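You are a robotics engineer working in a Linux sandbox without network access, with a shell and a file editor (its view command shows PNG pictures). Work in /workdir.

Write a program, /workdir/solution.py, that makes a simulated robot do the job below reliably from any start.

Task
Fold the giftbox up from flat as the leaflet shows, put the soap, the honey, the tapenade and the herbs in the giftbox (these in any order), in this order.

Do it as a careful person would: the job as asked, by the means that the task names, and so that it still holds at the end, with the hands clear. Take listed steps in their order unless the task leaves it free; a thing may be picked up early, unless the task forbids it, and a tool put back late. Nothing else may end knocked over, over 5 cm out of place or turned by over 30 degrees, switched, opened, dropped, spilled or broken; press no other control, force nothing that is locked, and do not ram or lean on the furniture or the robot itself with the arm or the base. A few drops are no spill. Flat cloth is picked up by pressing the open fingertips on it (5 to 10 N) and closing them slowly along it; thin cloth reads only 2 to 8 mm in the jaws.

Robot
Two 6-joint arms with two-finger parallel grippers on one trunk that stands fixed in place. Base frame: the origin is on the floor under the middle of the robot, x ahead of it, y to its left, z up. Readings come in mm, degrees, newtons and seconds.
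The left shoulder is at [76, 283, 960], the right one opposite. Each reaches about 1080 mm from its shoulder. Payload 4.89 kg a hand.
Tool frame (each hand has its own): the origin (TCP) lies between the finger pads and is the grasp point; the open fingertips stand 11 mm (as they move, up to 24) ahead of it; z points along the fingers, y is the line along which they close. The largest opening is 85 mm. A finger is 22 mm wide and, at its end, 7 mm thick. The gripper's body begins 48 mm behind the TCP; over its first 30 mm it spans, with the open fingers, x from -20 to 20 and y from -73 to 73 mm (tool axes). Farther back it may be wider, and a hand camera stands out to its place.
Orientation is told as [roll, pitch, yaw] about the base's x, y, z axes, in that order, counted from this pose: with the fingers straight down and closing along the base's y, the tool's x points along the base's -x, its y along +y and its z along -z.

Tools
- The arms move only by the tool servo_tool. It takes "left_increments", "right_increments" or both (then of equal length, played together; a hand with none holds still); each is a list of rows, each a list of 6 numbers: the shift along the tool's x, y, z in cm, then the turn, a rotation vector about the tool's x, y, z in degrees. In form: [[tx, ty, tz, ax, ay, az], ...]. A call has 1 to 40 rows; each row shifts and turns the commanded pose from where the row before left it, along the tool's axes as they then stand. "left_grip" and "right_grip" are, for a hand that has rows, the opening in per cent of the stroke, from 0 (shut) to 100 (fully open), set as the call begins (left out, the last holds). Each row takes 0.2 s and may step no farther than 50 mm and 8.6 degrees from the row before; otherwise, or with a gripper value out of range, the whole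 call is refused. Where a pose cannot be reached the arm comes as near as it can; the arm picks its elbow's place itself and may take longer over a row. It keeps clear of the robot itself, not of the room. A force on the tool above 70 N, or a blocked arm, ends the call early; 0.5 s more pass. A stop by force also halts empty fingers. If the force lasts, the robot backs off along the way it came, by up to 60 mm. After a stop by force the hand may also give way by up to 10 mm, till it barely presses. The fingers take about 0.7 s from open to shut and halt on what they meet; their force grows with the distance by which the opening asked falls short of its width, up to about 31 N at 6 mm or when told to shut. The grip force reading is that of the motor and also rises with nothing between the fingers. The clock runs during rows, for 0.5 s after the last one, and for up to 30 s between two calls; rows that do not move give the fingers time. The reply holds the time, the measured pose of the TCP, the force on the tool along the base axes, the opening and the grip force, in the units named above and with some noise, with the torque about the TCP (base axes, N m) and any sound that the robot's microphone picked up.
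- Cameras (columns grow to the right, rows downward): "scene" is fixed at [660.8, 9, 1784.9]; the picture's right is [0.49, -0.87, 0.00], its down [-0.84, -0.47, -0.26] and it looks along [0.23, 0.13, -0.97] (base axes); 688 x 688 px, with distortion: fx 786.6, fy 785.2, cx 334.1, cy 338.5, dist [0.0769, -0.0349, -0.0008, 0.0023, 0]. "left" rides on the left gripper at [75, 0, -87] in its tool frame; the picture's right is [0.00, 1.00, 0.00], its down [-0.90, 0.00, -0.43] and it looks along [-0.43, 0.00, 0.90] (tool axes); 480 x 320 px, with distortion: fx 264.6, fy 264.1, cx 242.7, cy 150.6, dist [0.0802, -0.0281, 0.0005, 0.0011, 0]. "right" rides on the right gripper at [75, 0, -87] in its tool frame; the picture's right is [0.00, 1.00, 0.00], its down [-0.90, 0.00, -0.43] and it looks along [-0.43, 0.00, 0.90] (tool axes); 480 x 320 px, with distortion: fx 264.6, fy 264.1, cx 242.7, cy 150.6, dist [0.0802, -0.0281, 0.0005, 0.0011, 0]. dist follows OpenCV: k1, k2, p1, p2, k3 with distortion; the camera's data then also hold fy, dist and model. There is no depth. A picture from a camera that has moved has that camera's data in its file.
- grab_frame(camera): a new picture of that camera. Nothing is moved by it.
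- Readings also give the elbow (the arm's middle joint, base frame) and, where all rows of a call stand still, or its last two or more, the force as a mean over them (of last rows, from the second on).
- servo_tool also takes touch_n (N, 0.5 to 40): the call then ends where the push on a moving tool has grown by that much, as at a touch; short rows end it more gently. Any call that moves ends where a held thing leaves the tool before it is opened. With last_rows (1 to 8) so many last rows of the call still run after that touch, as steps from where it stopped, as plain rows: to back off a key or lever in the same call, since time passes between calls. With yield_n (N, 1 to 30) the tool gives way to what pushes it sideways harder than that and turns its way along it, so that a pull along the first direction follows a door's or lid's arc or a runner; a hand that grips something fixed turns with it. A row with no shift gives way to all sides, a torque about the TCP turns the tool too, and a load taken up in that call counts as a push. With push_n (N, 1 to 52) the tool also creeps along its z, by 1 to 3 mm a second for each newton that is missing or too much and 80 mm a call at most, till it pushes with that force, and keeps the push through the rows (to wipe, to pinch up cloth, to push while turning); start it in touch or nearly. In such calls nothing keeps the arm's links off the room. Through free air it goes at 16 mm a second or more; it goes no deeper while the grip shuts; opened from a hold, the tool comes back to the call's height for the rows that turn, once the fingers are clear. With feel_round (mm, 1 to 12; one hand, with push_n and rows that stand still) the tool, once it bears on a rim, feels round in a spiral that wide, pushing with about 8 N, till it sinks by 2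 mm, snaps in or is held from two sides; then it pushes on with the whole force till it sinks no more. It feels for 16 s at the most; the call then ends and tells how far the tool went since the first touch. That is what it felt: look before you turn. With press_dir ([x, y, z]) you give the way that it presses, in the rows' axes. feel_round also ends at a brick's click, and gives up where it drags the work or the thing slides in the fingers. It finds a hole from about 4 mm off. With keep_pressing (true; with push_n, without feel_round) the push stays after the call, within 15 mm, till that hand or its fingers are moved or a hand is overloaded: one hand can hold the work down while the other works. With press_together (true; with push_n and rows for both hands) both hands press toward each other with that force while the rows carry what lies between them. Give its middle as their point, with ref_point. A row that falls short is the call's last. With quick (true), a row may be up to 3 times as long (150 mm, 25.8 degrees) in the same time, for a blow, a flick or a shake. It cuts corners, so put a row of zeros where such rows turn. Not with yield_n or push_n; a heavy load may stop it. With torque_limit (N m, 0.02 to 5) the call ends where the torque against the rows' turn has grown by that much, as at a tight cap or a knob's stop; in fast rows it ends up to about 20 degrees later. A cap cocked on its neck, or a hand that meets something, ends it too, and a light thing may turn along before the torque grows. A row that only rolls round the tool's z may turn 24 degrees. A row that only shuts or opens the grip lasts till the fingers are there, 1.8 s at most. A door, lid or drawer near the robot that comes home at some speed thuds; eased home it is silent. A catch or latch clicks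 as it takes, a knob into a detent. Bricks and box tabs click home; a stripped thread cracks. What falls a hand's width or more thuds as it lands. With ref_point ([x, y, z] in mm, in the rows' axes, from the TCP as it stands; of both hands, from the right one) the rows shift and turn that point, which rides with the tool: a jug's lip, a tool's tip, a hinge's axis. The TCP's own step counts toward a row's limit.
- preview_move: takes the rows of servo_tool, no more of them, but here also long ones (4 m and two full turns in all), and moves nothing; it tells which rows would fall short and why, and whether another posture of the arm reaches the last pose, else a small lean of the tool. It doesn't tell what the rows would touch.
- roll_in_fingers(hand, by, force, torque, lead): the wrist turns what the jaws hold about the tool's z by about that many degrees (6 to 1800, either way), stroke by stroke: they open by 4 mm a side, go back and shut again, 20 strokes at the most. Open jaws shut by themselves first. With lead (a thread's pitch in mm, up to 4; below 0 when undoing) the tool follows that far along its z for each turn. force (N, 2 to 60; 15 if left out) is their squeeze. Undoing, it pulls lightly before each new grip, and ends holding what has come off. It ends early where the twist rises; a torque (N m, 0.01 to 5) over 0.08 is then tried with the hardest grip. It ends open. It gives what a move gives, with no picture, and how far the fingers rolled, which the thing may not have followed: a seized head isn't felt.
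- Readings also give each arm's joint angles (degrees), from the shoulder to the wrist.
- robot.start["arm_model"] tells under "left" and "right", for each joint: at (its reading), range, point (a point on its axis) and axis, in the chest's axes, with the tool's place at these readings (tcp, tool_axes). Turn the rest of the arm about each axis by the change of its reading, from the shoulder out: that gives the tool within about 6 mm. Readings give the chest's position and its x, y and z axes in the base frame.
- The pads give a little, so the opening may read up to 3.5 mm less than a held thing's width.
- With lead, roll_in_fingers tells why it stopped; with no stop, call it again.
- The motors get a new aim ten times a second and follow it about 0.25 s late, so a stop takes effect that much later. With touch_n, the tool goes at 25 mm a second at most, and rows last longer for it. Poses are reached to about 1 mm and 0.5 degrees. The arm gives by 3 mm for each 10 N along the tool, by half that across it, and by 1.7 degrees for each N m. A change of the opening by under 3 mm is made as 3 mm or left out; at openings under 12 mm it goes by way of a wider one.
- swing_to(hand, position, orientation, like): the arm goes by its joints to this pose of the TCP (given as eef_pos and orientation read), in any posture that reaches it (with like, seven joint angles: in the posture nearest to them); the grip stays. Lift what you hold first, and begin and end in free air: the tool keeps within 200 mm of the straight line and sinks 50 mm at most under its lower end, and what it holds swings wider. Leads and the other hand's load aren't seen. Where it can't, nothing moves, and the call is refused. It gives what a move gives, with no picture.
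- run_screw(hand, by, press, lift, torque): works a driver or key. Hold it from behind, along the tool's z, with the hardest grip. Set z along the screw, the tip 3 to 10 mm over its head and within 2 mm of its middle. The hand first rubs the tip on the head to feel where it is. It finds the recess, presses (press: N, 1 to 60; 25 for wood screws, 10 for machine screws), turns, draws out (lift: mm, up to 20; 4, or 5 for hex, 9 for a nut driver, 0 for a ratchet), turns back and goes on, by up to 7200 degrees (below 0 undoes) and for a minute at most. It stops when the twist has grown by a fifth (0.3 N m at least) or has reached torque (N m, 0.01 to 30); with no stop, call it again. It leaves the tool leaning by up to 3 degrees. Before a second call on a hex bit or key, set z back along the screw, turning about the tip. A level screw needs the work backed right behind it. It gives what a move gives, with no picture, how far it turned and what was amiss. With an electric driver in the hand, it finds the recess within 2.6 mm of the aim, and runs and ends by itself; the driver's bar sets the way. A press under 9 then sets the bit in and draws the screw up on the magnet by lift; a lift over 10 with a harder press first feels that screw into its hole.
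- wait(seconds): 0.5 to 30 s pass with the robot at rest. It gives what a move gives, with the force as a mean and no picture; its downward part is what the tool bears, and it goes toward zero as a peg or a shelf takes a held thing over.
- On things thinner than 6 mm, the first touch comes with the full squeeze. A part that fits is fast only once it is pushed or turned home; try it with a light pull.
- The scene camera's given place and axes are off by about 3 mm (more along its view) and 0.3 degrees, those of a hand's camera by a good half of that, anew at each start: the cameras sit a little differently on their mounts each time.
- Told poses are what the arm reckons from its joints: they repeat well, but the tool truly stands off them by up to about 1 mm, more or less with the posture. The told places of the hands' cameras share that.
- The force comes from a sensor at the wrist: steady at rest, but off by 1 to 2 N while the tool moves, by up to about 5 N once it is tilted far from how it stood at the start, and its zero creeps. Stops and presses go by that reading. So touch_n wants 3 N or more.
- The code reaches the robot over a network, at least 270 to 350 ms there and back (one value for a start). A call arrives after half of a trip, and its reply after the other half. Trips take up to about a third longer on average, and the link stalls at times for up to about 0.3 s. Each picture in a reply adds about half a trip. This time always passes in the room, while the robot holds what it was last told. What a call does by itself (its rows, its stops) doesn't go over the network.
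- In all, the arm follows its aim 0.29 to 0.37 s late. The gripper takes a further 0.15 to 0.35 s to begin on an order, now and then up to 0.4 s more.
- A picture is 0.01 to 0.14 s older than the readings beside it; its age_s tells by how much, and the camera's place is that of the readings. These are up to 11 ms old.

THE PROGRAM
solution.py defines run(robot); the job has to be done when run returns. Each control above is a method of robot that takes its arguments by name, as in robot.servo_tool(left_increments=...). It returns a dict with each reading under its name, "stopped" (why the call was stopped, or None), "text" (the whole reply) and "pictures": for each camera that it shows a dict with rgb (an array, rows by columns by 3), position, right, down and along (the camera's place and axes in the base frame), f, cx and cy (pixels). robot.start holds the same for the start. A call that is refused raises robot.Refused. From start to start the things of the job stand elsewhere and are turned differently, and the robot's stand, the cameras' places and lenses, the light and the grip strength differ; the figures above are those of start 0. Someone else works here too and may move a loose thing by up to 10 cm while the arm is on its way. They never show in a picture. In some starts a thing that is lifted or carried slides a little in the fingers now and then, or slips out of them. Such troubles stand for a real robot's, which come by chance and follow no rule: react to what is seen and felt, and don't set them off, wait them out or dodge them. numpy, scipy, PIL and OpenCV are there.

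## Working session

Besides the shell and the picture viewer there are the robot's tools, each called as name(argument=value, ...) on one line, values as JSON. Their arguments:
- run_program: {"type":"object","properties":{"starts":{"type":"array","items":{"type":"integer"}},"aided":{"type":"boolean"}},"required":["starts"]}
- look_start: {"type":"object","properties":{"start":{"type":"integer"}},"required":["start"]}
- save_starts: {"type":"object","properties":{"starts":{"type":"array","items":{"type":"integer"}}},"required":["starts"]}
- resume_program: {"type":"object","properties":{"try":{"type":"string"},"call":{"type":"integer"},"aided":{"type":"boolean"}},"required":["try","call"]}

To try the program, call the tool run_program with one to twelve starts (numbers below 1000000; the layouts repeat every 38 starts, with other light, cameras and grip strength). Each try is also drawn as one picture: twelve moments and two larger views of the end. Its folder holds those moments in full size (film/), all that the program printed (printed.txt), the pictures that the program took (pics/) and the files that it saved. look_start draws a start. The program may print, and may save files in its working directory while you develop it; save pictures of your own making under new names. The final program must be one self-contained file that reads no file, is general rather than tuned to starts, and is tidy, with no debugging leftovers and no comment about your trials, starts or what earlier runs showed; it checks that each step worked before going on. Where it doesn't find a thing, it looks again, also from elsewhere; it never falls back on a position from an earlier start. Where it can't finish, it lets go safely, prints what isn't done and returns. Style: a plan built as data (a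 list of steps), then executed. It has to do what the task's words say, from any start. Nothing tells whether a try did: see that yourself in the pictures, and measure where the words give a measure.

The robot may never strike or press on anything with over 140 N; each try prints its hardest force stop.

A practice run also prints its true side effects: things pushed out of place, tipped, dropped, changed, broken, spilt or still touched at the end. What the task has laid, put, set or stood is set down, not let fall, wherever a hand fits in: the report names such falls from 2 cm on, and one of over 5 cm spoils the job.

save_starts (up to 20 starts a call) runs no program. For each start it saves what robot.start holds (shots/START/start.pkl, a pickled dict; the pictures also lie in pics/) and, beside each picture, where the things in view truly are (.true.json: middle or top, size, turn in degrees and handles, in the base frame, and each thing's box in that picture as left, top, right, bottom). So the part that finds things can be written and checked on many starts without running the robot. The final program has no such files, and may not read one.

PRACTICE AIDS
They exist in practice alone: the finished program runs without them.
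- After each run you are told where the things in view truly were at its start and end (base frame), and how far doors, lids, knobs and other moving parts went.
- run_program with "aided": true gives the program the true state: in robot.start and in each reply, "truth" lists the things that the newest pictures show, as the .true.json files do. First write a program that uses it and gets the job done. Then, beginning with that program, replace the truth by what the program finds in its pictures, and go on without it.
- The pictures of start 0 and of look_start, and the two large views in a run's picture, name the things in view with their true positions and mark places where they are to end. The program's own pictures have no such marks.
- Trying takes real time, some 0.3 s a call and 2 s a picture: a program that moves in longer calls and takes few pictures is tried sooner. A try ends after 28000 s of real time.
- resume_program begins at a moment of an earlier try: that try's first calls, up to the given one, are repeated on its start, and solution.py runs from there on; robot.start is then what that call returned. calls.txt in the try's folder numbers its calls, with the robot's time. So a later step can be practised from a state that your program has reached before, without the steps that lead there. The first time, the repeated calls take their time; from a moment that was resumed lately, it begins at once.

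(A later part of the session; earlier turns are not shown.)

```bash
cd /workdir/src; cat b_box.py
```

```text
# ---------------------------------------------------------------- the giftbox and how it is seen

CARD = 1.6                           # thickness
HALF_WIDTH, HALF_LENGTH = 61.0, 90.8  # from the middle of the base to its creases
EAR_CREASE = 88.5
WALL_HEIGHT = 44.0
WALL_TOP = 4.8
LONG_WALLS = [("wall", NEAR), ("wall", FAR)]
CREASES = (LONG_WALLS
           + [("ear", face, end) for face in (NEAR, FAR) for end in HAND]
           + [(part, end) for end in HAND for part in ("outer", "top", "inner")])
LEANING = 76.0                       # a long wall that nothing holds springs back to this angle
RAISED, LOCKED = (41, 1, 1), (90, 86, 94)   # angles of an end's outer, top and inner creases


def outline_of(*corners):
    """Points every few mm along a polygon."""
    corners = np.array(corners, float)
    return np.vstack([np.linspace(a, b, max(int(np.linalg.norm(b - a) / 4), 1), endpoint=False)
                      for a, b in zip(corners, np.roll(corners, -1, 0))])


def strip(half_width, start, end):
    return outline_of((-half_width, start), (half_width, start), (half_width, end), (-half_width, end))


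BASE_PANEL = strip(HALF_WIDTH, -HALF_LENGTH, HALF_LENGTH)
WALL_PANEL = strip(EAR_CREASE, 0, WALL_HEIGHT)
EAR_PANEL = outline_of((0, 2), (0, 42.5), (32.5, 40.5), (57.8, 26.5), (57.8, 6), (53.5, 2))
END_PANELS = (("outer", WALL_HEIGHT, strip(62, 0, WALL_HEIGHT)),
              ("top", WALL_TOP, strip(60, 0, WALL_TOP)),
              ("inner", WALL_HEIGHT, outline_of((-59, 0), (59, 0), (56, 44), (-56, 44))))


def frame_of(box):
    """A box is a dict of its place ("x", "y", "z", "yaw") and of the angles of its CREASES."""
    return Frame((box["x"], box["y"], box["z"]), box["yaw"])


def placed(box, frame):
    return {**box, **dict(zip("xyz", frame.origin)), "yaw": frame.yaw}


def turned_round(box):
    """The same box, told from its other side."""
    mirrored = {name: box[(name[0], *(-sign for sign in name[1:]))] for name in CREASES}
    return {**box, **mirrored, "yaw": box["yaw"] % 360 - 180}


def is_locked(box, end):
    return box["outer", end] == LOCKED[0]


def wall_axes(box, face):
    """Up a long wall, and square to it into the box."""
    angle = box["wall", face]
    return vec(face * cos(angle), 0, sin(angle)), vec(-face * sin(angle), 0, cos(angle))


def card_faces(box, eye):
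    """The outlines of those faces of the box's panels that are turned to the eye."""
    middle = Z * CARD / 2
    panels = [(middle, X, Y, BASE_PANEL)]
    for face in (NEAR, FAR):
        up, inward = wall_axes(box, face)
        crease = middle + face * HALF_WIDTH * X
        panels.append((crease, Y, up, WALL_PANEL))
        for end in HAND:
            angle = box["ear", face, end]
            panels.append((crease + end * EAR_CREASE * Y, cos(angle) * end * Y + sin(angle) * inward,
                           up, EAR_PANEL))
    for end in HAND:
        crease, angle = middle + end * HALF_LENGTH * Y, 0
        for part, length, shape in END_PANELS:
            angle += box[part, end]
            along = vec(0, end * cos(angle), sin(angle))
            panels.append((crease, X, along, shape))
            crease = crease + length * along
    frame, faces = frame_of(box), []
    for origin, u, v, shape in panels:
        normal = np.cross(u, v)
        skin = origin + normal * np.sign(normal @ (frame.local(eye) - origin)) * CARD / 2
        faces.append(frame.point(skin + shape[:, :1] * u + shape[:, 1:] * v))
    return faces


def filled(size, polygons):
    mask = np.zeros(size, np.float32)
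    for polygon in polygons:
        cv2.fillPoly(mask, [np.round(polygon * 8).astype(np.int32)], 1.0, shift=3)
    return mask


def silhouette(picture, box):
    """Which outline points lie on the box's silhouette, with their pixels and outward normals."""
    polygons = [picture.project(face) for face in card_faces(box, picture.eye)]
    normals = []
    for polygon in polygons:
        normal = (np.roll(polygon, -1, 0) - np.roll(polygon, 1, 0))[:, ::-1] * (1, -1)
        normal *= np.sign(np.sum(normal * (polygon - polygon.mean(0))))
        normals.append(normal / (np.linalg.norm(normal, axis=1, keepdims=True) + 1e-9))
    pixels, normals = np.vstack(polygons), np.vstack(normals)
    cover = across(filled(picture.card.shape, polygons), pixels, normals, vec(-3, 2, 5))
    index = np.flatnonzero((cover[:, 0] > 0.9) & (cover[:, 1] < 0.3) & (cover[:, 2] < 0.1))
    return index, pixels[index], normals[index]


def across(image, pixels, normals, offsets):
    return sample(image, pixels[:, None] + offsets[:, None] * normals[:, None])


def edge_evidence(pictures, box):
    """For each point of the silhouette, from 0 to 1: whether yellow card ends there."""
    evidence = []
    for picture in pictures:
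        _, pixels, normals = silhouette(picture, box)
        inside, outside = across(picture.card, pixels, normals, vec(-3, 3)).T
        evidence.append(np.clip(np.nan_to_num(inside - outside) / 0.3, 0, 1))
    return np.concatenate(evidence)


def search_box(picture, box, radius, turns, heights, cell):
    """The place near the given one at which the box's silhouette covers the yellow card best."""
    half = int(235 / cell)
    steps = np.arange(-half - int(radius / cell), half + int(radius / cell) + 1) * cell
    card = np.clip(picture.card - np.percentile(picture.card, 45), 0, 0.7).astype(np.float32)
    best, found = -np.inf, box
    for height in heights:
        centre = picture.cast(frame_of(box).origin, height)
        top = np.nan_to_num(sample(card, picture.project(Frame(centre, 0).grid(steps, steps))))
        for turn in turns:
            trial = placed(box, Frame(centre, box["yaw"] + turn))
            inside = filled((2 * half + 1,) * 2, [(picture.cast(face, height) - centre)[:, :2] / cell + half
                                                  for face in card_faces(trial, picture.eye)])
            band = np.ones((2 * round(18 / cell) + 1,) * 2, np.uint8)
            ring, rim = cv2.dilate(inside, band) - inside, inside - 0.7 * cv2.erode(inside, band)
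            match = cv2.matchTemplate(top, rim / rim.sum() - ring / ring.sum(), cv2.TM_CCORR)
            _, score, _, (column, row) = cv2.minMaxLoc(match)
            if score > best:
                place = centre + vec(steps[column + half], steps[row + half], 0)
                best, found = score, placed(box, Frame(place, trial["yaw"]))
    return found


def edge_marks(picture, box, reach):
    """Where the card truly ends, within `reach` pixels of each point of the silhouette."""
    offsets = np.arange(-reach - 1.5, reach + 4.6, 0.25)
    index, pixels, normals = silhouette(picture, box)
    profile = across(picture.card, pixels, normals, offsets)
    drop = np.nan_to_num(profile[:, :-24] - np.maximum(profile[:, 12:-12], profile[:, 24:]))
    at = drop.argmax(1)
    clear = (drop.max(1) > 0.12) & (at > 0) & (at < drop.shape[1] - 1)
    return index[clear], (pixels + offsets[at + 6, None] * normals)[clear], normals[clear]


def fit_edges(model, spread):
    """The corrections, each about as large as its spread, that lay a model on the card's edges.

    The model turns corrections into pictures and a box.
    """
    def misses(values, marks):
        pictures, box = model(values)
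        parts = [values / spread]
        for picture, (index, targets, normals) in zip(pictures, marks):
            pixels = picture.project(np.vstack(card_faces(box, picture.eye))[index])
            parts.append(np.sum((pixels - targets) * normals, 1) / 3)
        return np.concatenate(parts)

    values = np.zeros(len(spread))
    for reach in (9, 5, 3):
        pictures, box = model(values)
        marks = [edge_marks(picture, box, reach) for picture in pictures]
        values = least_squares(misses, values, x_scale=spread, loss="cauchy", f_scale=reach / 7,
                               max_nfev=8, args=(marks,)).x
    return values


def corrected(box, names, values):
    return {**box, **{name: box[name] + value for name, value in zip(names, values)}}


def fit_box(pictures, box, free):
    """Refine the box. `free` tells which of its values may be off, and how far."""
    return corrected(box, free, fit_edges(lambda values: (pictures, corrected(box, free, values)),
                                          vec(*free.values())))


def fit_mount(pictures, box):
    """How a camera sits off its told place, from pictures of the box taken from all round."""
    def model(values):
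        return ([picture.remounted(values[:6]) for picture in pictures],
                corrected(box, ("x", "y", "yaw"), values[6:]))

    return fit_edges(model, vec(1.5, 1.5, 2.5, 0.2, 0.2, 0.2, 8, 8, 3))[:6]


def likeliest(pictures, box, changes):
    """The box with that one of the changes that the pictures bear out best."""
    return max(({**box, **change} for change in changes),
               key=lambda trial: np.sum(edge_evidence(pictures, trial) - 0.6))
```

```bash
cd /workdir/src; cat d_fold.py
```

```text
# ---------------------------------------------------------------- the job's state and common moves

WORK_INSET = 34.0                    # the box's middle lies this far behind the table's edge
WORK_Y = 50.0
PRESS = vec(-0.15, 0, -1)            # aimed this way, the springy arm pushes straight down
LOOSE = {"x": 8.0, "y": 8.0, "yaw": 3.0}


class Job:
    """The robot and what it knows so far."""

    def __init__(self, robot):
        self.arms = Arms(robot)
        self.box = None
        self.bench = None            # where the box is folded
        self.hold = None             # the good that a hand holds

    @property
    def frame(self):
        return frame_of(self.box)


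def expect(condition, complaint):
    if not condition:
        raise Trouble(complaint)


def park(job, *sides):
    """Take the hands up and out to their own sides, one after the other."""
    for side in sides:
        place, axes = job.arms.aim[side]
        rest = vec(580, WORK_Y + side * 350, 1000)
        if np.linalg.norm(place - rest) > 10:
            job.arms.move(side, [(vec(*place[:2], max(place[2], 910)), axes), (rest, FINGERS_DOWN)])


def view(job, side, frame, distance, tilt):
    job.arms.move(side, [view_pose(frame, distance, tilt)], grip=WIDE_OPEN, rest=1)
    return job.arms.look(HAND[side])


def overviews(job):
    """Pictures of the whole work area, from one place after another."""
    park(job, RIGHT, LEFT)
    yield job.arms.look("scene")
    for side in HAND:
        for tilt in (0, 20):
            job.arms.move(side, [(vec(700, WORK_Y + side * 90, 1130), rot(Y, -tilt) @ FINGERS_DOWN)],
                          grip=WIDE_OPEN, rest=1)
            picture = job.arms.look(HAND[side])
            park(job, side)
            yield picture


def spot_box(pictures, box, heights):
    """Search the pictures for the box, until one shows it clearly."""
    for picture in pictures:
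        found = search_box(picture, box, 400, np.arange(-90, 90, 6), heights, 6)
        near = heights if len(heights) == 1 else found["z"] + np.arange(-30, 31, 10)
        found = search_box(picture, found, 20, np.arange(-6, 7, 2), near, 3)
        found = fit_box([picture], found, LOOSE)
        if edge_evidence([picture], found).mean() > 0.75:
            return found
    raise Trouble("the giftbox is not to be seen")


def survey(job, side, *options):
    """Look at the box and update it. Each option lists the states that some creases may be in."""
    for _ in range(3):
        place, box = job.frame.origin, job.box
        lean = np.clip((place[0] - 690) / 6, 0, 22)
        pictures = [view(job, side, Frame(place + side * aside * Y, 0), 370, lean + tilt)
                    for aside, tilt in ((-75, 14), (75, -6))]
        if edge_evidence(pictures, box).mean() < 0.7:
            box = search_box(pictures[1], box, 120, np.arange(-36, 37, 2), [box["z"]], 3)
        box = fit_box(pictures, box, LOOSE if job.bench else {**LOOSE, "z": 10.0})
        for changes in options:
            box = likeliest(pictures, box, [{}, *changes])
        springy = [("outer", end) for end in HAND if not is_locked(box, end)]
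        if len(springy) == 2:
            springy += LONG_WALLS
            box.update({wall: min(box[wall], LEANING) for wall in LONG_WALLS})
        box = fit_box(pictures, box, {**LOOSE, **{name: 3.0 for name in springy if box[name] > 10}})
        seen = edge_evidence(pictures, box).mean() > 0.7
        job.box = box if seen else spot_box(overviews(job), job.box, [job.box["z"]])
        if seen and np.linalg.norm(job.frame.origin - place) < 30:
            return
    raise Trouble("the giftbox is not to be seen clearly")


def press(job, side, depth, push):
    """Feel down by up to `depth`, then press on by `push`. Tells the TCP's height at the touch."""
    expect(job.arms.shift(side, -depth * Z, step=2, touch=4) == "touch", "the finger met nothing")
    height = job.arms.pose(side)[0][2]
    job.arms.shift(side, push * PRESS, rest=2)
    return height


def feel_to(job, side, *poses):
    expect(job.arms.move(side, poses, step=5, touch=6) == "there", "something is in the way")


def check_pinned(job, side, springy=()):
    """See with the free hand that the pinned box lies about as thought, and how its springy creases stand."""
    frame = job.frame
    picture = view(job, side, Frame(frame.point((0, side * 140, 0)), frame.yaw), 330, 0)
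    box = fit_box([picture], fit_box([picture], job.box, LOOSE), {**LOOSE, **dict.fromkeys(springy, 6.0)})
    off = off_by(frame_of(box), frame)
    expect(edge_evidence([picture], box).mean() > 0.55 and off < 20, "the giftbox has moved")
    job.box = box if off > 7 else placed(box, frame)


def pin(job, side, spot, lean, tip):
    """Press the base on the table with one hand."""
    frame, spot = job.frame, vec(*spot, 0)
    park(job, -side)
    job.arms.move(side, [frame.pose(spot + height * Z, lean, tip) for height in (130, 60)], grip=0)
    feel_to(job, side, frame.pose(spot + 7 * Z, lean, tip))
    press(job, side, 12, 9)
    check_pinned(job, -side)


def pin_for_end(job, end):
    pin(job, -end, (0, -end * 30), rot(X, end * 35) @ rot(Z, -end * 90), (-11, 0, SHUT_TIP))


def against(frame, point, normal, lean, gap=CARD / 2):
    """The shut fingertips touch the plane through the point, from the side of its normal."""
    corners = vec(*[(x, y, 0) for x in (-11, 11) for y in (-7, 7)]) @ (lean @ FINGERS_DOWN).T
    return frame.pose(point + (gap + (corners @ normal).max()) * normal, lean)


def off_by(frame, goal):
    """How far the box's ends lie from where they should."""
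    return np.linalg.norm((frame.origin - goal.origin)[:2]) + 160 * abs(sin(frame.yaw - goal.yaw))


def drag_flat(job, goal):
    """Drag the flat blank with two fingertips. It turns only while it slides, hence the detour."""
    start, tip = job.frame, tip_at(80)
    side = LEFT if start.origin[1] > 0 else RIGHT
    park(job, -side)
    job.arms.move(side, [start.pose(height * Z, tip=tip) for height in (110, 40)], grip=80)
    feel_to(job, side, start.pose(10 * Z, tip=tip))
    height = press(job, side, 20, 4) - tip[2] - CARD
    start = Frame((*start.origin[:2], job.arms.aim[side][0][2] - tip[2]), start.yaw)
    end = Frame((*goal.origin[:2], start.origin[2]), goal.yaw)
    way = end.origin - start.origin
    detour = np.clip(4 * abs(end.yaw - start.yaw) - np.linalg.norm(way) / 2, 0, 70) * side * Y
    job.arms.move(side, [Frame(start.origin + 1.05 * share * way + sin(180 * share) * detour,
                               start.yaw + 1.15 * share * (end.yaw - start.yaw)).pose(0 * Z, tip=tip)
                         for share in np.linspace(0.1, 1, 10)], rest=1)
    job.arms.shift(side, 120 * Z)
    job.box = {**placed(job.box, goal), "z": height}
    survey(job, side)


def lead_by_wall(job, face, goal):
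    """Take a standing long wall in the fingers and lead the box over the table."""
    start, lean, wall = job.frame, rot(Z, 90), vec(face * HALF_WIDTH, 0, 15.5)
    end = Frame((*goal.origin[:2], start.origin[2]), goal.yaw)
    park(job, LEFT)
    job.arms.move(RIGHT, [start.pose(wall + vec(4 * face, 0, height), lean) for height in (110, 42)], grip=44)
    feel_to(job, RIGHT, start.pose(wall, lean))
    job.arms.grip(RIGHT, 0)
    held = 0.8 < job.arms.opening(RIGHT) < 5
    if held:
        swerve = -abs(end.yaw - start.yaw) / 7 * X   # keeps the turning flaps off the trays
        way = [(start.toward(end, share).pose(wall, lean), share) for share in np.linspace(0, 1, 25)]
        job.arms.move(RIGHT, [(place + sin(180 * share) * swerve, axes) for (place, axes), share in way], rest=2)
    place, axes = job.arms.pose(RIGHT)
    job.arms.grip(RIGHT, 44)
    job.arms.shift(RIGHT, 110 * Z)
    expect(held, "the fingers missed the wall")
    yaw = np.degrees(np.arctan2(-axes[1, 1], -axes[0, 1]))
    job.box = placed(job.box, Frame((*(place - rot(Z, yaw) @ wall)[:2], start.origin[2]), yaw))
    if abs(yaw) > 90:
        job.box = turned_round(job.box)
    survey(job, RIGHT)


def slide(job, goal, tolerance):
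    """Bring the box to a place on the table."""
    for _ in range(6):
        if off_by(job.frame, goal) < tolerance:
            return
        standing = [face for face in (NEAR, FAR) if job.box["wall", face] > 60]
        if standing:
            lead_by_wall(job, standing[0], goal)
        else:
            drag_flat(job, goal)
    expect(off_by(job.frame, goal) < 1.5 * tolerance, "the giftbox does not slide to its place")


# ---------------------------------------------------------------- folding

def end_state(end, angles):
    return {(part, end): angle for part, angle in zip(("outer", "top", "inner"), angles)}


def straight_states(end):
    return [end_state(end, (outer, 0, 0)) for outer in range(0, 61, 4)]


def bent_states(end):
    return [end_state(end, (outer, 45, inner)) for outer in range(12, 61, 8) for inner in range(15, 91, 15)]


def find_blank(job):
    first = Picture(job.arms.robot.start["pictures"]["scene"])
    flat = placed(dict.fromkeys(CREASES, 0.0), Frame((780, 0, 760), 0))
    job.box = spot_box(chain([first], overviews(job)), flat, np.arange(720, 801, 40))
    side = LEFT if job.box["y"] > 0 else RIGHT
    park(job, -side)
    survey(job, side)
    edge = Frame((job.box["x"] - 135, WORK_Y, job.box["z"]), 0)
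    for distance, reach, step in ((360, 110, 2), (300, 25, 0.7)):
        edge = find_table_edge(view(job, side, edge, distance, -13), edge, reach, step)
        expect(edge, "the table's edge is not to be seen")
    job.bench = Frame(edge.point(WORK_INSET * X), edge.yaw)


def slide_to_edge(job):
    slide(job, job.bench, 22)


def calibrate(job, side):
    """Learn how a hand's camera sits on its mount and sees colours, with the flat blank as the target."""
    park(job, -side)
    place = job.frame.origin
    pictures = [view(job, side, Frame(place, turn), distance, tilt)
                for turn, distance, tilt in ((85, 360, -13), (0, 260, 0), (-85, 360, -13), (0, 370, 10))]
    mount = fit_mount(pictures, job.box)
    pictures = [picture.remounted(mount) for picture in pictures]
    box = fit_box(pictures, job.box, LOOSE)
    expect(min(edge_evidence([picture], box).mean() for picture in pictures) > 0.6, "the views disagree")
    job.box, job.arms.mounts[HAND[side]] = box, mount
    job.arms.woods[HAND[side]] = WOOD + table_colour(pictures, job.frame)


def fold_near_wall(job):
    """Scoop the overhanging long wall up and bend it well over, so that it springs back upright."""
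    slide(job, job.bench, 28)
    pin(job, LEFT, (20, 20), rot(X, -40), (0, 7, SHUT_TIP))
    frame, lean, tip = job.frame, rot(Y, -35) @ rot(Z, 90), (0, -7, SHUT_TIP)

    def at(angle):
        up = vec(-cos(angle), 0, sin(angle))
        if angle < 55:
            return frame.pose(vec(8 - HALF_WIDTH, 0, -11.5) + WALL_HEIGHT * up, lean, tip)
        return against(frame, vec(-HALF_WIDTH, 0, CARD / 2) + 29 * up, vec(-sin(angle), 0, -cos(angle)), lean)

    job.arms.move(RIGHT, [frame.pose(spot, lean, tip) for spot in ((-130, 0, 80), (-120, 0, -22))], grip=0)
    job.arms.move(RIGHT, [frame.pose((-97, 0, -22), lean, tip), *map(at, np.linspace(0, 150, 13))],
                  step=15, rest=3)
    job.arms.move(RIGHT, [*map(at, np.linspace(150, 55, 6)), frame.pose((-110, 0, 40), lean, tip)], step=20)
    job.arms.shift(RIGHT, 100 * Z)
    job.box["wall", NEAR] = LEANING
    park(job, LEFT)
    survey(job, RIGHT, [{("wall", NEAR): angle} for angle in range(0, 101, 5)])
    expect(job.box["wall", NEAR] > 65, "the long wall did not stay up")


def turn_round(job):
    """Spin the box by half a turn, so that the other long wall overhangs the table."""
    if job.box["wall", FAR] < 60:
        lead_by_wall(job, NEAR, Frame(job.bench.origin, job.bench.yaw - 180))
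    expect(job.box["wall", FAR] > 60, "the giftbox did not turn")


def fold_ears(job, end):
    """Swing both ears of one end in, far enough that they spring back square."""
    pin_for_end(job, end)
    frame = job.frame

    def at(face, angle, gap=CARD / 2, lift=0.0):
        up, inward = wall_axes(job.box, face)
        point = (vec(face * HALF_WIDTH, end * EAR_CREASE, 0) + 22 * up
                 + 36 * (cos(angle) * end * Y + sin(angle) * inward))
        normal = (sin(angle) * end * Y - cos(angle) * inward) * (1, 1, 0)
        return against(frame, vec(*point[:2], 16 + lift), normal / np.linalg.norm(normal), UPRIGHT, gap)

    for face in (FAR, NEAR):
        if job.box["ear", face, end] < 70:
            job.arms.move(end, [at(face, 0, 16, 70), at(face, 0, 16)], grip=0)
            job.arms.move(end, [at(face, angle) for angle in np.linspace(0, 156, 13)], rest=2)
            job.arms.move(end, [*(at(face, angle) for angle in np.linspace(156, 70, 7)), at(face, 70, 3, 70)])
            job.box["ear", face, end] = 87.0
    park(job, end)
    job.arms.shift(-end, 130 * Z)
    survey(job, -end, *([{("ear", face, end): 0}] for face in (FAR, NEAR)))
    expect(min(job.box["ear", face, end] for face in (FAR, NEAR)) > 70, "an ear still sticks out")


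def raise_end(job, end):
    """Lift the end flap by the side that overhangs the table, and crease it upright."""
    slide(job, job.bench, 10)
    pin_for_end(job, end)
    frame, lean, tip = job.frame, rot(Y, -62) @ rot(Z, -end * 90), (-11, end * 7, 12)

    def at(angle, out=0.0, lift=0.0):
        x = np.interp(angle, [20, 40], [-57, -51]) - out
        return frame.pose((x, end * (HALF_LENGTH + 70 * cos(angle) + 1), 70 * sin(angle) + lift), lean, tip)

    job.arms.move(end, [at(0, 40, 90), at(0, 25, -10)], grip=0)
    job.arms.move(end, [at(0, 0, -10)], step=5, touch=6)
    job.arms.move(end, [at(angle) for angle in np.linspace(0, 85, 10)], rest=2)
    job.arms.move(end, [*map(at, np.linspace(85, 30, 5)), at(30, 35), at(30, 35, 100)])
    job.box.update(end_state(end, RAISED))
    park(job, end)
    job.arms.shift(-end, 130 * Z)
    survey(job, -end, straight_states(end))
    expect(job.box["outer", end] > 34, "the end wall did not come up")


def pin_by_ears(job, end):
    """Press one end's ears down on the base. That stands both long walls upright and holds the box."""
    frame, lean = job.frame, rot(Z, -end * 90)

    def at(y, z, opening):
        return frame.pose((0, end * y, z), lean, tip_at(opening))

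    park(job, -end)
    job.arms.move(end, [at(91, 130, 52), at(91, 50, 52)], grip=52, rest=1)
    for y, z, opening in ((91, 44, 44), (88, 39, 35), (79, 33, 26)):
        job.arms.move(end, [at(y, z, opening)], grip=opening, step=2, rest=1)
    for z in range(24, 8, -3):
        job.arms.move(end, [at(78, z, 24)], grip=24, step=2, rest=1)
        if job.arms.force(end)[2] > 13:
            break
    expect(job.arms.force(end)[2] > 9, "the fingers missed the ears")
    job.box.update(dict.fromkeys(LONG_WALLS, 88.0))
    check_pinned(job, -end, LONG_WALLS)
    expect(min(job.box[wall] for wall in LONG_WALLS) > 82, "a long wall still leans out")


def roll_end(job, end):
    """Roll the inner wall over the ears and squeeze it upright, so that its tabs drop in the slots."""
    frame, arms = job.frame, job.arms

    def on_flap(angle, radius, lean, tip):
        spot = vec(0, end * (HALF_LENGTH + 1 + radius * cos(angle)), radius * sin(angle))
        return frame.pose(spot, rot(X, -end * lean), tip)

    def push(*spots):
        """The back of the inner finger lies against a straight flap, at (angle, radius) spots."""
        return 36, 45, [on_flap(angle, radius, min(90 - angle, 45), tip_at(36) - end * 25 * Y)
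                        for angle, radius in spots]

    def scoop(opening, lean, *spots):
        """The tip of the outer finger lies against the outer wall, at (angle, radius) spots."""
        return opening, 30, [on_flap(*spot, lean, tip_at(opening) + end * opening / 2 * Y) for spot in spots]

    def tuck(opening, step, *spots):
        """The pad of the inner finger goes through (y, z) spots, while the outer one backs the wall."""
        return opening, step, [frame.pose((0, end * (y + opening / 2), z), tip=tip_at(opening)) for y, z in spots]

    def play(strokes, most):
        """Tells whether the card gave way to every stroke under so many newtons."""
        for opening, step, poses in strokes:
            for way in (poses, *[poses[-1:]] * 4):
                if arms.move(end, way, grip=opening, step=step, rest=2) == "there":
                    break
            if arms.force(end)[2] > most:
                return False
        return True

    if job.box["top", end] + job.box["inner", end] < 45:
        over = [push((50, 170), (25, 115), (31, 80)), push(*((angle, 80) for angle in range(36, 91, 6))),
                tuck(36, 5, *((98 + 33 * cos(angle), 45.6 + 33 * sin(angle)) for angle in range(105, 181, 15)))]
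    else:
        over = [scoop(80, 55, (45, 130), (16, 60), *((angle, 37) for angle in range(16, 51, 8))),
                scoop(56, 48, *((angle, 34) for angle in range(54, 85, 6))),
                *(scoop(opening, lean, (86, 34)) for opening, lean in ((47, 32), (40, 16)))]
    if play([*over, tuck(36, 4, (64, 34))], 10):
        for _ in range(2):
            play([tuck(28, 4, (66, 30)), tuck(21, 4, (72, 25), (74, 13)), tuck(18, 3, (76, 6)),
                  tuck(12, 3, (81, 6)), tuck(0, 3, (88.6, 5))], 30)
            if arms.opening(end) < 8:
                break
    arms.grip(end, 80)


def press_tabs(job, side, end, clicks):
    """Press down on the rolled end wall, a little harder each time, until so many clicks were heard in all."""
    frame, arms = job.frame, job.arms
    for across_box in (0, 25, -20):
        if arms.clicks >= clicks:
            break
        top = vec(across_box, end * EAR_CREASE, WALL_HEIGHT)
        arms.move(side, [frame.pose(top + height * Z) for height in (70, 12)], grip=0)
        expect(arms.shift(side, -20 * Z, step=2, touch=4) == "touch", "the finger missed the end wall")
        for _ in range(8):
            if arms.clicks < clicks and arms.force(side)[2] < 40:
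                arms.shift(side, 3 * PRESS, rest=2)
        arms.move(side, [frame.pose(top + 70 * Z)])
    expect(arms.clicks >= clicks, "the tabs did not click home")


def lock_end(job, end):
    """Close one end of the box, with both of its tabs clicked home."""
    slide(job, job.bench, 28)
    if job.box["outer", end] < 32:
        raise_end(job, end)
    if is_locked(job.box, -end):
        pin_for_end(job, end)
    else:
        pin_by_ears(job, -end)
    clicks = job.arms.clicks + 2
    roll_end(job, end)
    job.box.update({**end_state(end, LOCKED), **dict.fromkeys(LONG_WALLS, 88.0)})
    park(job, end)
    job.arms.shift(-end, 130 * Z)
    survey(job, -end, straight_states(end) + bent_states(end))
    expect(is_locked(job.box, end), "the end wall sprang open again")
    press_tabs(job, -end, end, clicks)


def slide_back(job):
    """Put the box well on the table again, square to its edge."""
    slide(job, Frame(job.bench.point(60 * X), job.bench.yaw), 15)
```

```bash
cd /workdir/src; cat c_goods.py e_pack.py f_plan.py
```

```text
# ---------------------------------------------------------------- the goods and how they are seen

TRAY_FLOOR = 8.0
RING = np.array([(cos(angle), sin(angle)) for angle in range(0, 360, 15)])
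BAR = vec((-1, -1), (1, -1), (1, 1), (-1, 1)) * (40 / 65, 1)


@dataclass(frozen=True, eq=False)
class Good:
    name: str
    width: float                     # between the fingers
    height: float
    section: np.ndarray              # its outline from above, in half widths
    bands: tuple                     # from the foot up: bottom, top, and whether it has the colour
    colour: object                   # from a picture's red and yellow: 1 on its colour, 0 elsewhere
    spot: tuple                      # its place in the box


SOAP = Good("soap", 65, 26, BAR, ((0, 26, 1),),
            lambda red, yellow: -1.1 - 4.5 * yellow, (29, 26))
HONEY = Good("honey", 44, 46, RING, ((0, 6, 1), (6, 26, 0), (26, 46, 1)),
             lambda red, yellow: np.minimum(5 * (yellow - red) - 0.75, 10 * red + 4.2), (26, -44))
TAPENADE = Good("tapenade", 44, 46, RING, ((0, 35, 0), (35, 46, 1)),
                lambda red, yellow: 3 * red - 0.75, (-27, -44))
HERBS = Good("herbs", 39, 50, RING, ((0, 50, 1),),
             lambda red, yellow: np.minimum(-1.75 - 6 * red, 5 * yellow + 1.1), (-27, 36))
GOODS = (SOAP, HONEY, TAPENADE, HERBS)


def colour_map(picture, good):
    return np.clip(good.colour(picture.red, picture.yellow), 0, 1).astype(np.float32)


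def solids(good, lie):
    """The corners of a good's bands. Its lie is a dict of "x", "y", "z" (what it rests on), "yaw", "tip"."""
    outline = np.c_[good.section * good.width / 2, np.full(len(good.section), -good.height / 2)]
    axes = rot(Z, lie["yaw"]) @ rot(Y, lie["tip"])
    corners = np.array([np.vstack([outline + bottom * Z, outline + top * Z]) @ axes.T
                        for bottom, top, _ in good.bands])
    return corners + vec(lie["x"], lie["y"], lie["z"] - corners[..., 2].min())


def matcher(pictures, good, near):
    """A function that tells, from 0 to 1, how well a lie near the given one explains the colours."""
    windows = []
    for picture in pictures:
        middle = frame_of(near).point(good.height / 2 * Z)
        pitch = 1.2 * picture.focal[0] / np.linalg.norm(middle - picture.eye)
        corner = picture.project(middle) - 48 * pitch
        pixels = corner + pitch * np.stack(np.meshgrid(np.arange(96), np.arange(96)), -1)
        windows.append((picture, corner, pitch, np.nan_to_num(sample(colour_map(picture, good), pixels))))

    def match(lie):
        shared = total = 0.0
        bands = list(zip(solids(good, lie), good.bands))
        for picture, corner, pitch, seen in windows:
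            drawn = np.zeros((192, 192), np.float32)
            for corners, band in sorted(bands, key=lambda each: -np.linalg.norm(each[0].mean(0) - picture.eye)):
                pixels = picture.project(corners + lie["swell"] * (corners - corners.mean(0)))
                hull = cv2.convexHull(np.int32(16 * (pixels - corner) / pitch + 4.5))
                cv2.fillConvexPoly(drawn, hull, float(band[2]), shift=3)
            drawn = cv2.resize(drawn, seen.shape, interpolation=cv2.INTER_AREA)
            shared, total = shared + 2 * np.sum(drawn * seen), total + np.sum(drawn ** 2 + seen ** 2)
        return shared / (total + 1)

    return match


def climb(match, lie, steps):
    """The best lie near the given one, by steps that halve."""
    best = match(lie)
    for size in (8, 4, 2, 1, 0.5):
        for _ in range(8):
            trials = [corrected(lie, step, sign * size * vec(*step.values())) for step in steps for sign in (1, -1)]
            scores = [match(trial) for trial in trials]
            if max(scores) <= best:
                break
            best, lie = max(scores), trials[np.argmax(scores)]
    return {**lie, "match": best}


def fit_good(pictures, good, near):
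    """The good's lie. It is taken for fallen over only where that explains the pictures clearly better."""
    match = matcher(pictures, good, near)
    steps = [{"x": 1}, {"y": 1}]
    if len(pictures) > 1:
        sight = frame_of(near).origin - np.mean([picture.eye for picture in pictures], 0)
        steps += [dict(zip("xyz", sight / sight[2])), {"swell": 0.01}]
    turning = [*steps, {"yaw": 2}]
    if good.section is RING:
        fits = [climb(match, {**near, "yaw": 0, "tip": 0}, steps)]
    else:
        fits = [climb(match, {**near, "yaw": near["yaw"] + turn, "tip": 0}, turning) for turn in (0, 90)]
    if max(fit["match"] for fit in fits) < 0.88:
        fits += [climb(match, {**near, "yaw": yaw, "tip": 90}, turning) for yaw in range(-180, 180, 60)]
    return max(fits, key=lambda fit: fit["match"] - 0.04 * bool(fit["tip"]))


def search_good(picture, good, bench, box):
    """The best lie for the good on the table, as far as this picture shows it."""
    xs, ys = np.arange(-30, 420, 4.0), np.arange(-500, 500, 4.0)
    level = Frame(bench.point((TRAY_FLOOR + 0.8 * good.height) * Z), bench.yaw)
    card = filled(picture.red.shape, [picture.project(face) for face in card_faces(box, picture.eye)])
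    colour = colour_map(picture, good) * (1 - cv2.dilate(card, np.ones((5, 5), np.uint8)))
    top = np.nan_to_num(sample(colour, picture.project(level.grid(xs, ys))))
    blobs = cv2.GaussianBlur(top, (0, 0), 3) - cv2.GaussianBlur(top, (0, 0), 10)
    fits = [{"match": 0.0}]
    for _ in range(3):
        _, strength, _, (column, row) = cv2.minMaxLoc(blobs)
        if strength > 0.15:
            cv2.circle(blobs, (column, row), 14, 0.0, -1)
            place = Frame(bench.point((xs[column], ys[row], TRAY_FLOOR)), 0)
            fit = fit_good([picture], good, placed({"swell": 0.0}, place))
            if bench.local(frame_of(fit).origin)[0] < xs[-1]:
                fits.append(fit)
    return max(fits, key=lambda fit: fit["match"])


def shows_inside(picture, good, box):
    """From 0 to 1, how clearly a picture from above shows the good in the box."""
    rim = Frame(frame_of(box).point(WALL_HEIGHT * Z), box["yaw"])
    pixels = picture.project(rim.grid(np.arange(-54, 55, 2.0), np.arange(-78, 79, 2.0)))
    not_card = picture.card - picture.log[..., 2] < 1.1
    seen = np.nan_to_num(sample(colour_map(picture, good) * not_card, pixels))
    return cv2.blur(seen, (11, 11), borderType=cv2.BORDER_CONSTANT).max()


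# ---------------------------------------------------------------- packing

ARM_AXIS = vec(60, 420)              # the left arm swings about a vertical through this point
CARRY_HEIGHT = 72.0                  # of a good's foot over the table


@dataclass(frozen=True)
class Hold:
    """How a good sits in a hand."""
    good: Good
    source: Frame
    side: int
    height: float
    lean: np.ndarray
    width: float

    def pose(self, foot, lift=0.0):
        """The TCP pose that holds the good so far over a place."""
        return foot.pose((self.height + lift) * Z, self.lean, tip_at(self.width) - 12 * Z)


def reach_tilt(side, place):
    """How far the hand has to lean back to reach a place."""
    distance = np.linalg.norm(place[:2] - ARM_AXIS * (1, side))
    return np.interp(distance, [890, 1000, 1045, 1075], [0, 27, 45, 60])


def spot_good(job, good):
    """Look over the table, from one place after another, for a good outside the box."""
    def pictures():
        for ahead, tilt in ((300, 22), (110, 5)):
            for side in (LEFT, RIGHT) if good in (SOAP, HONEY) else (RIGHT, LEFT):
                park(job, -side)
                yield view(job, side, Frame(job.bench.point((ahead, side * 170, 0)), 0), 380, tilt)
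        yield from overviews(job)

    for picture in pictures():
        lie = search_good(picture, good, job.bench, job.box)
        if lie["match"] > 0.7:
            return lie
    return None


def watch_box(job, side):
    """Look at the box from one side, clear of the other hand. Tells whether it is where it was."""
    before = job.frame
    lean = rot(Y, -reach_tilt(side, before.origin)) @ rot(X, -side * 25)
    job.arms.move(side, [Frame(before.origin, 0).pose((-40, side * 270, 220), lean)], grip=WIDE_OPEN, rest=1)
    picture = job.arms.look(HAND[side])
    box = fit_box([picture], job.box, LOOSE)
    if edge_evidence([picture], box).mean() > 0.6 and off_by(frame_of(box), before) < 8:
        return True
    box = fit_box([picture], search_box(picture, box, 130, np.arange(-36, 37, 3), [box["z"]], 3), LOOSE)
    expect(edge_evidence([picture], box).mean() > 0.6, "the giftbox is not where it was")
    job.box = box
    return False


def take(job, good, lie):
    """Measure a good from close by, and lift it."""
    arms, side = job.arms, LEFT if lie["y"] > 0 else RIGHT
    tilt = reach_tilt(side, frame_of(lie).origin)
    park(job, -side)
    pictures = [view(job, side, Frame(frame_of(lie).origin + (0, side * aside, 25), 0), 230, tilt + more)
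                for aside, more in ((30, 3), (-50, 28))]
    lie = fit_good(pictures, good, lie)
    expect(lie["match"] > 0.75 and -6 < lie["z"] - job.box["z"] < 18, f"the {good.name} is not where it was")
    span = 90 if good.section is RING else 180
    foot = Frame(frame_of(lie).origin, (lie["yaw"] + span / 2) % span - span / 2)
    _, width, tall = np.ptp(foot.local(solids(good, lie)), axis=(0, 1))
    hold = Hold(good, foot, side, max(tall - 16, 19), rot(Y, -tilt), width)
    place, axes = hold.pose(foot)
    arms.move(side, [(place - 55 * axes[:, 2], axes)], rest=1)
    expect(matcher([arms.look(HAND[side])], good, lie)(lie) > 0.7, f"the {good.name} has moved")
    feel_to(job, side, (place, axes))
    arms.grip(side, 0)
    expect(abs(arms.opening(side) - width) < 6, f"the fingers missed the {good.name}")
    job.hold = hold
    carry(job, hold.pose(foot, job.box["z"] + CARRY_HEIGHT - lie["z"]))


def carry(job, *poses, step=30.0, touch=None):
    hold = job.hold
    end = job.arms.move(hold.side, poses, step=step, touch=touch)
    if end == "slip" or job.arms.opening(hold.side) < hold.width - 10:
        job.hold = None
        raise Trouble(f"the {hold.good.name} slipped out")
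    return end


def set_down(job, foot):
    """Lower the held good until it stands. Tells whether that is as deep as it should be."""
    hold = job.hold
    touched = carry(job, hold.pose(foot, -10), step=4, touch=4) == "touch"
    return touched and job.arms.pose(hold.side)[0][2] < hold.pose(foot, 20)[0][2]


def let_go(job):
    hold, job.hold = job.hold, None
    job.arms.grip(hold.side, hold.width + 8)
    job.arms.shift(hold.side, 90 * Z, step=20)


def put_back(job):
    source = job.hold.source
    carry(job, job.hold.pose(source, job.box["z"] + CARRY_HEIGHT - source.origin[2]))
    set_down(job, source)
    let_go(job)


def put_in(job):
    """Carry the held good to its place in the box, and set it down there."""
    hold = job.hold
    for _ in range(3):
        foot = Frame(job.frame.point((*hold.good.spot, CARD)), job.frame.yaw)
        carry(job, hold.pose(foot, CARRY_HEIGHT))
        if not watch_box(job, -hold.side):
            continue
        if set_down(job, foot):
            return let_go(job)
        carry(job, hold.pose(foot, CARRY_HEIGHT))
        put_back(job)
        raise Trouble(f"the {hold.good.name} does not go down into the giftbox")
    raise Trouble("the giftbox does not stay in its place")


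def check_inside(job, good, side):
    park(job, -side)
    survey(job, side)
    lean = reach_tilt(side, job.frame.origin + 100 * X)
    pictures = (view(job, side, job.frame, 300, lean + tilt) for tilt in (-10, 2))
    expect(any(shows_inside(picture, good, job.box) > 0.6 for picture in pictures),
           f"the {good.name} is not to be seen in the giftbox")


def pack(job, good):
    if not job.hold and (lie := spot_good(job, good)):
        take(job, good, lie)
    side = job.hold.side if job.hold else LEFT
    if job.hold:
        put_in(job)
    check_inside(job, good, side)


# ---------------------------------------------------------------- the plan

TRIES = 4


def back_off(job):
    """Take the hands clear, a pressing one last. A held good stays held, just above the others."""
    arms = job.arms
    for side in sorted(HAND, key=lambda each: arms.force(each)[2]):
        if job.hold and job.hold.side == side:
            place, axes = arms.aim[side]
            carry(job, (vec(*place[:2], job.hold.pose(job.frame, CARRY_HEIGHT)[0][2]), axes))
        else:
            if arms.grips[side] == 0 and arms.opening(side) > 0.8:
                arms.grip(side, max(arms.opening(side) + 10, 44))
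            park(job, side)


def stand_clear(job):
    back_off(job)
    if job.hold:
        put_back(job)
        back_off(job)


@dataclass(frozen=True)
class Step:
    name: str
    action: object
    arguments: tuple = ()
    needed_later: bool = True


STAND_CLEAR = Step("take the hands clear", stand_clear)
PLAN = [
    Step("find the flat giftbox and the table's edge", find_blank),
    Step("slide the giftbox to the edge", slide_to_edge),
    Step("calibrate the left camera", calibrate, (LEFT,)),
    Step("calibrate the right camera", calibrate, (RIGHT,)),
    Step("fold the first long wall up", fold_near_wall),
    Step("turn the giftbox round", turn_round),
    Step("fold the second long wall up", fold_near_wall),
    Step("fold the left ears in", fold_ears, (LEFT,)),
    Step("fold the right ears in", fold_ears, (RIGHT,)),
    Step("raise the right end wall", raise_end, (RIGHT,)),
    Step("raise the left end wall", raise_end, (LEFT,)),
    Step("roll the left end wall over and lock it", lock_end, (LEFT,)),
    Step("roll the right end wall over and lock it", lock_end, (RIGHT,)),
    Step("slide the giftbox back from the edge", slide_back),
    *(Step(f"put the {good.name} in the giftbox", pack, (good,), needed_later=False) for good in GOODS),
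]


def attempt(job, step):
    """Carry a step out, starting it afresh after trouble. Tells whether it worked."""
    for tried in range(TRIES):
        try:
            if tried:
                back_off(job)
                if job.bench and not job.hold:
                    survey(job, LEFT if job.box["y"] > 0 else RIGHT)
            step.action(job, *step.arguments)
            return True
        except (Trouble, job.arms.robot.Refused) as trouble:
            print(f"Trouble when trying to {step.name}: {trouble}.")
    return False


def run(robot):
    job, undone = Job(robot), []
    for step in PLAN:
        if any(earlier.needed_later for earlier in undone):
            undone.append(step)
        elif not attempt(job, step):
            undone.append(step)
            attempt(job, STAND_CLEAR)
    if not attempt(job, STAND_CLEAR):
        undone.append(STAND_CLEAR)
    print("Not done: " + "; ".join(step.name for step in undone) + "." if undone else "The job is done.")
```

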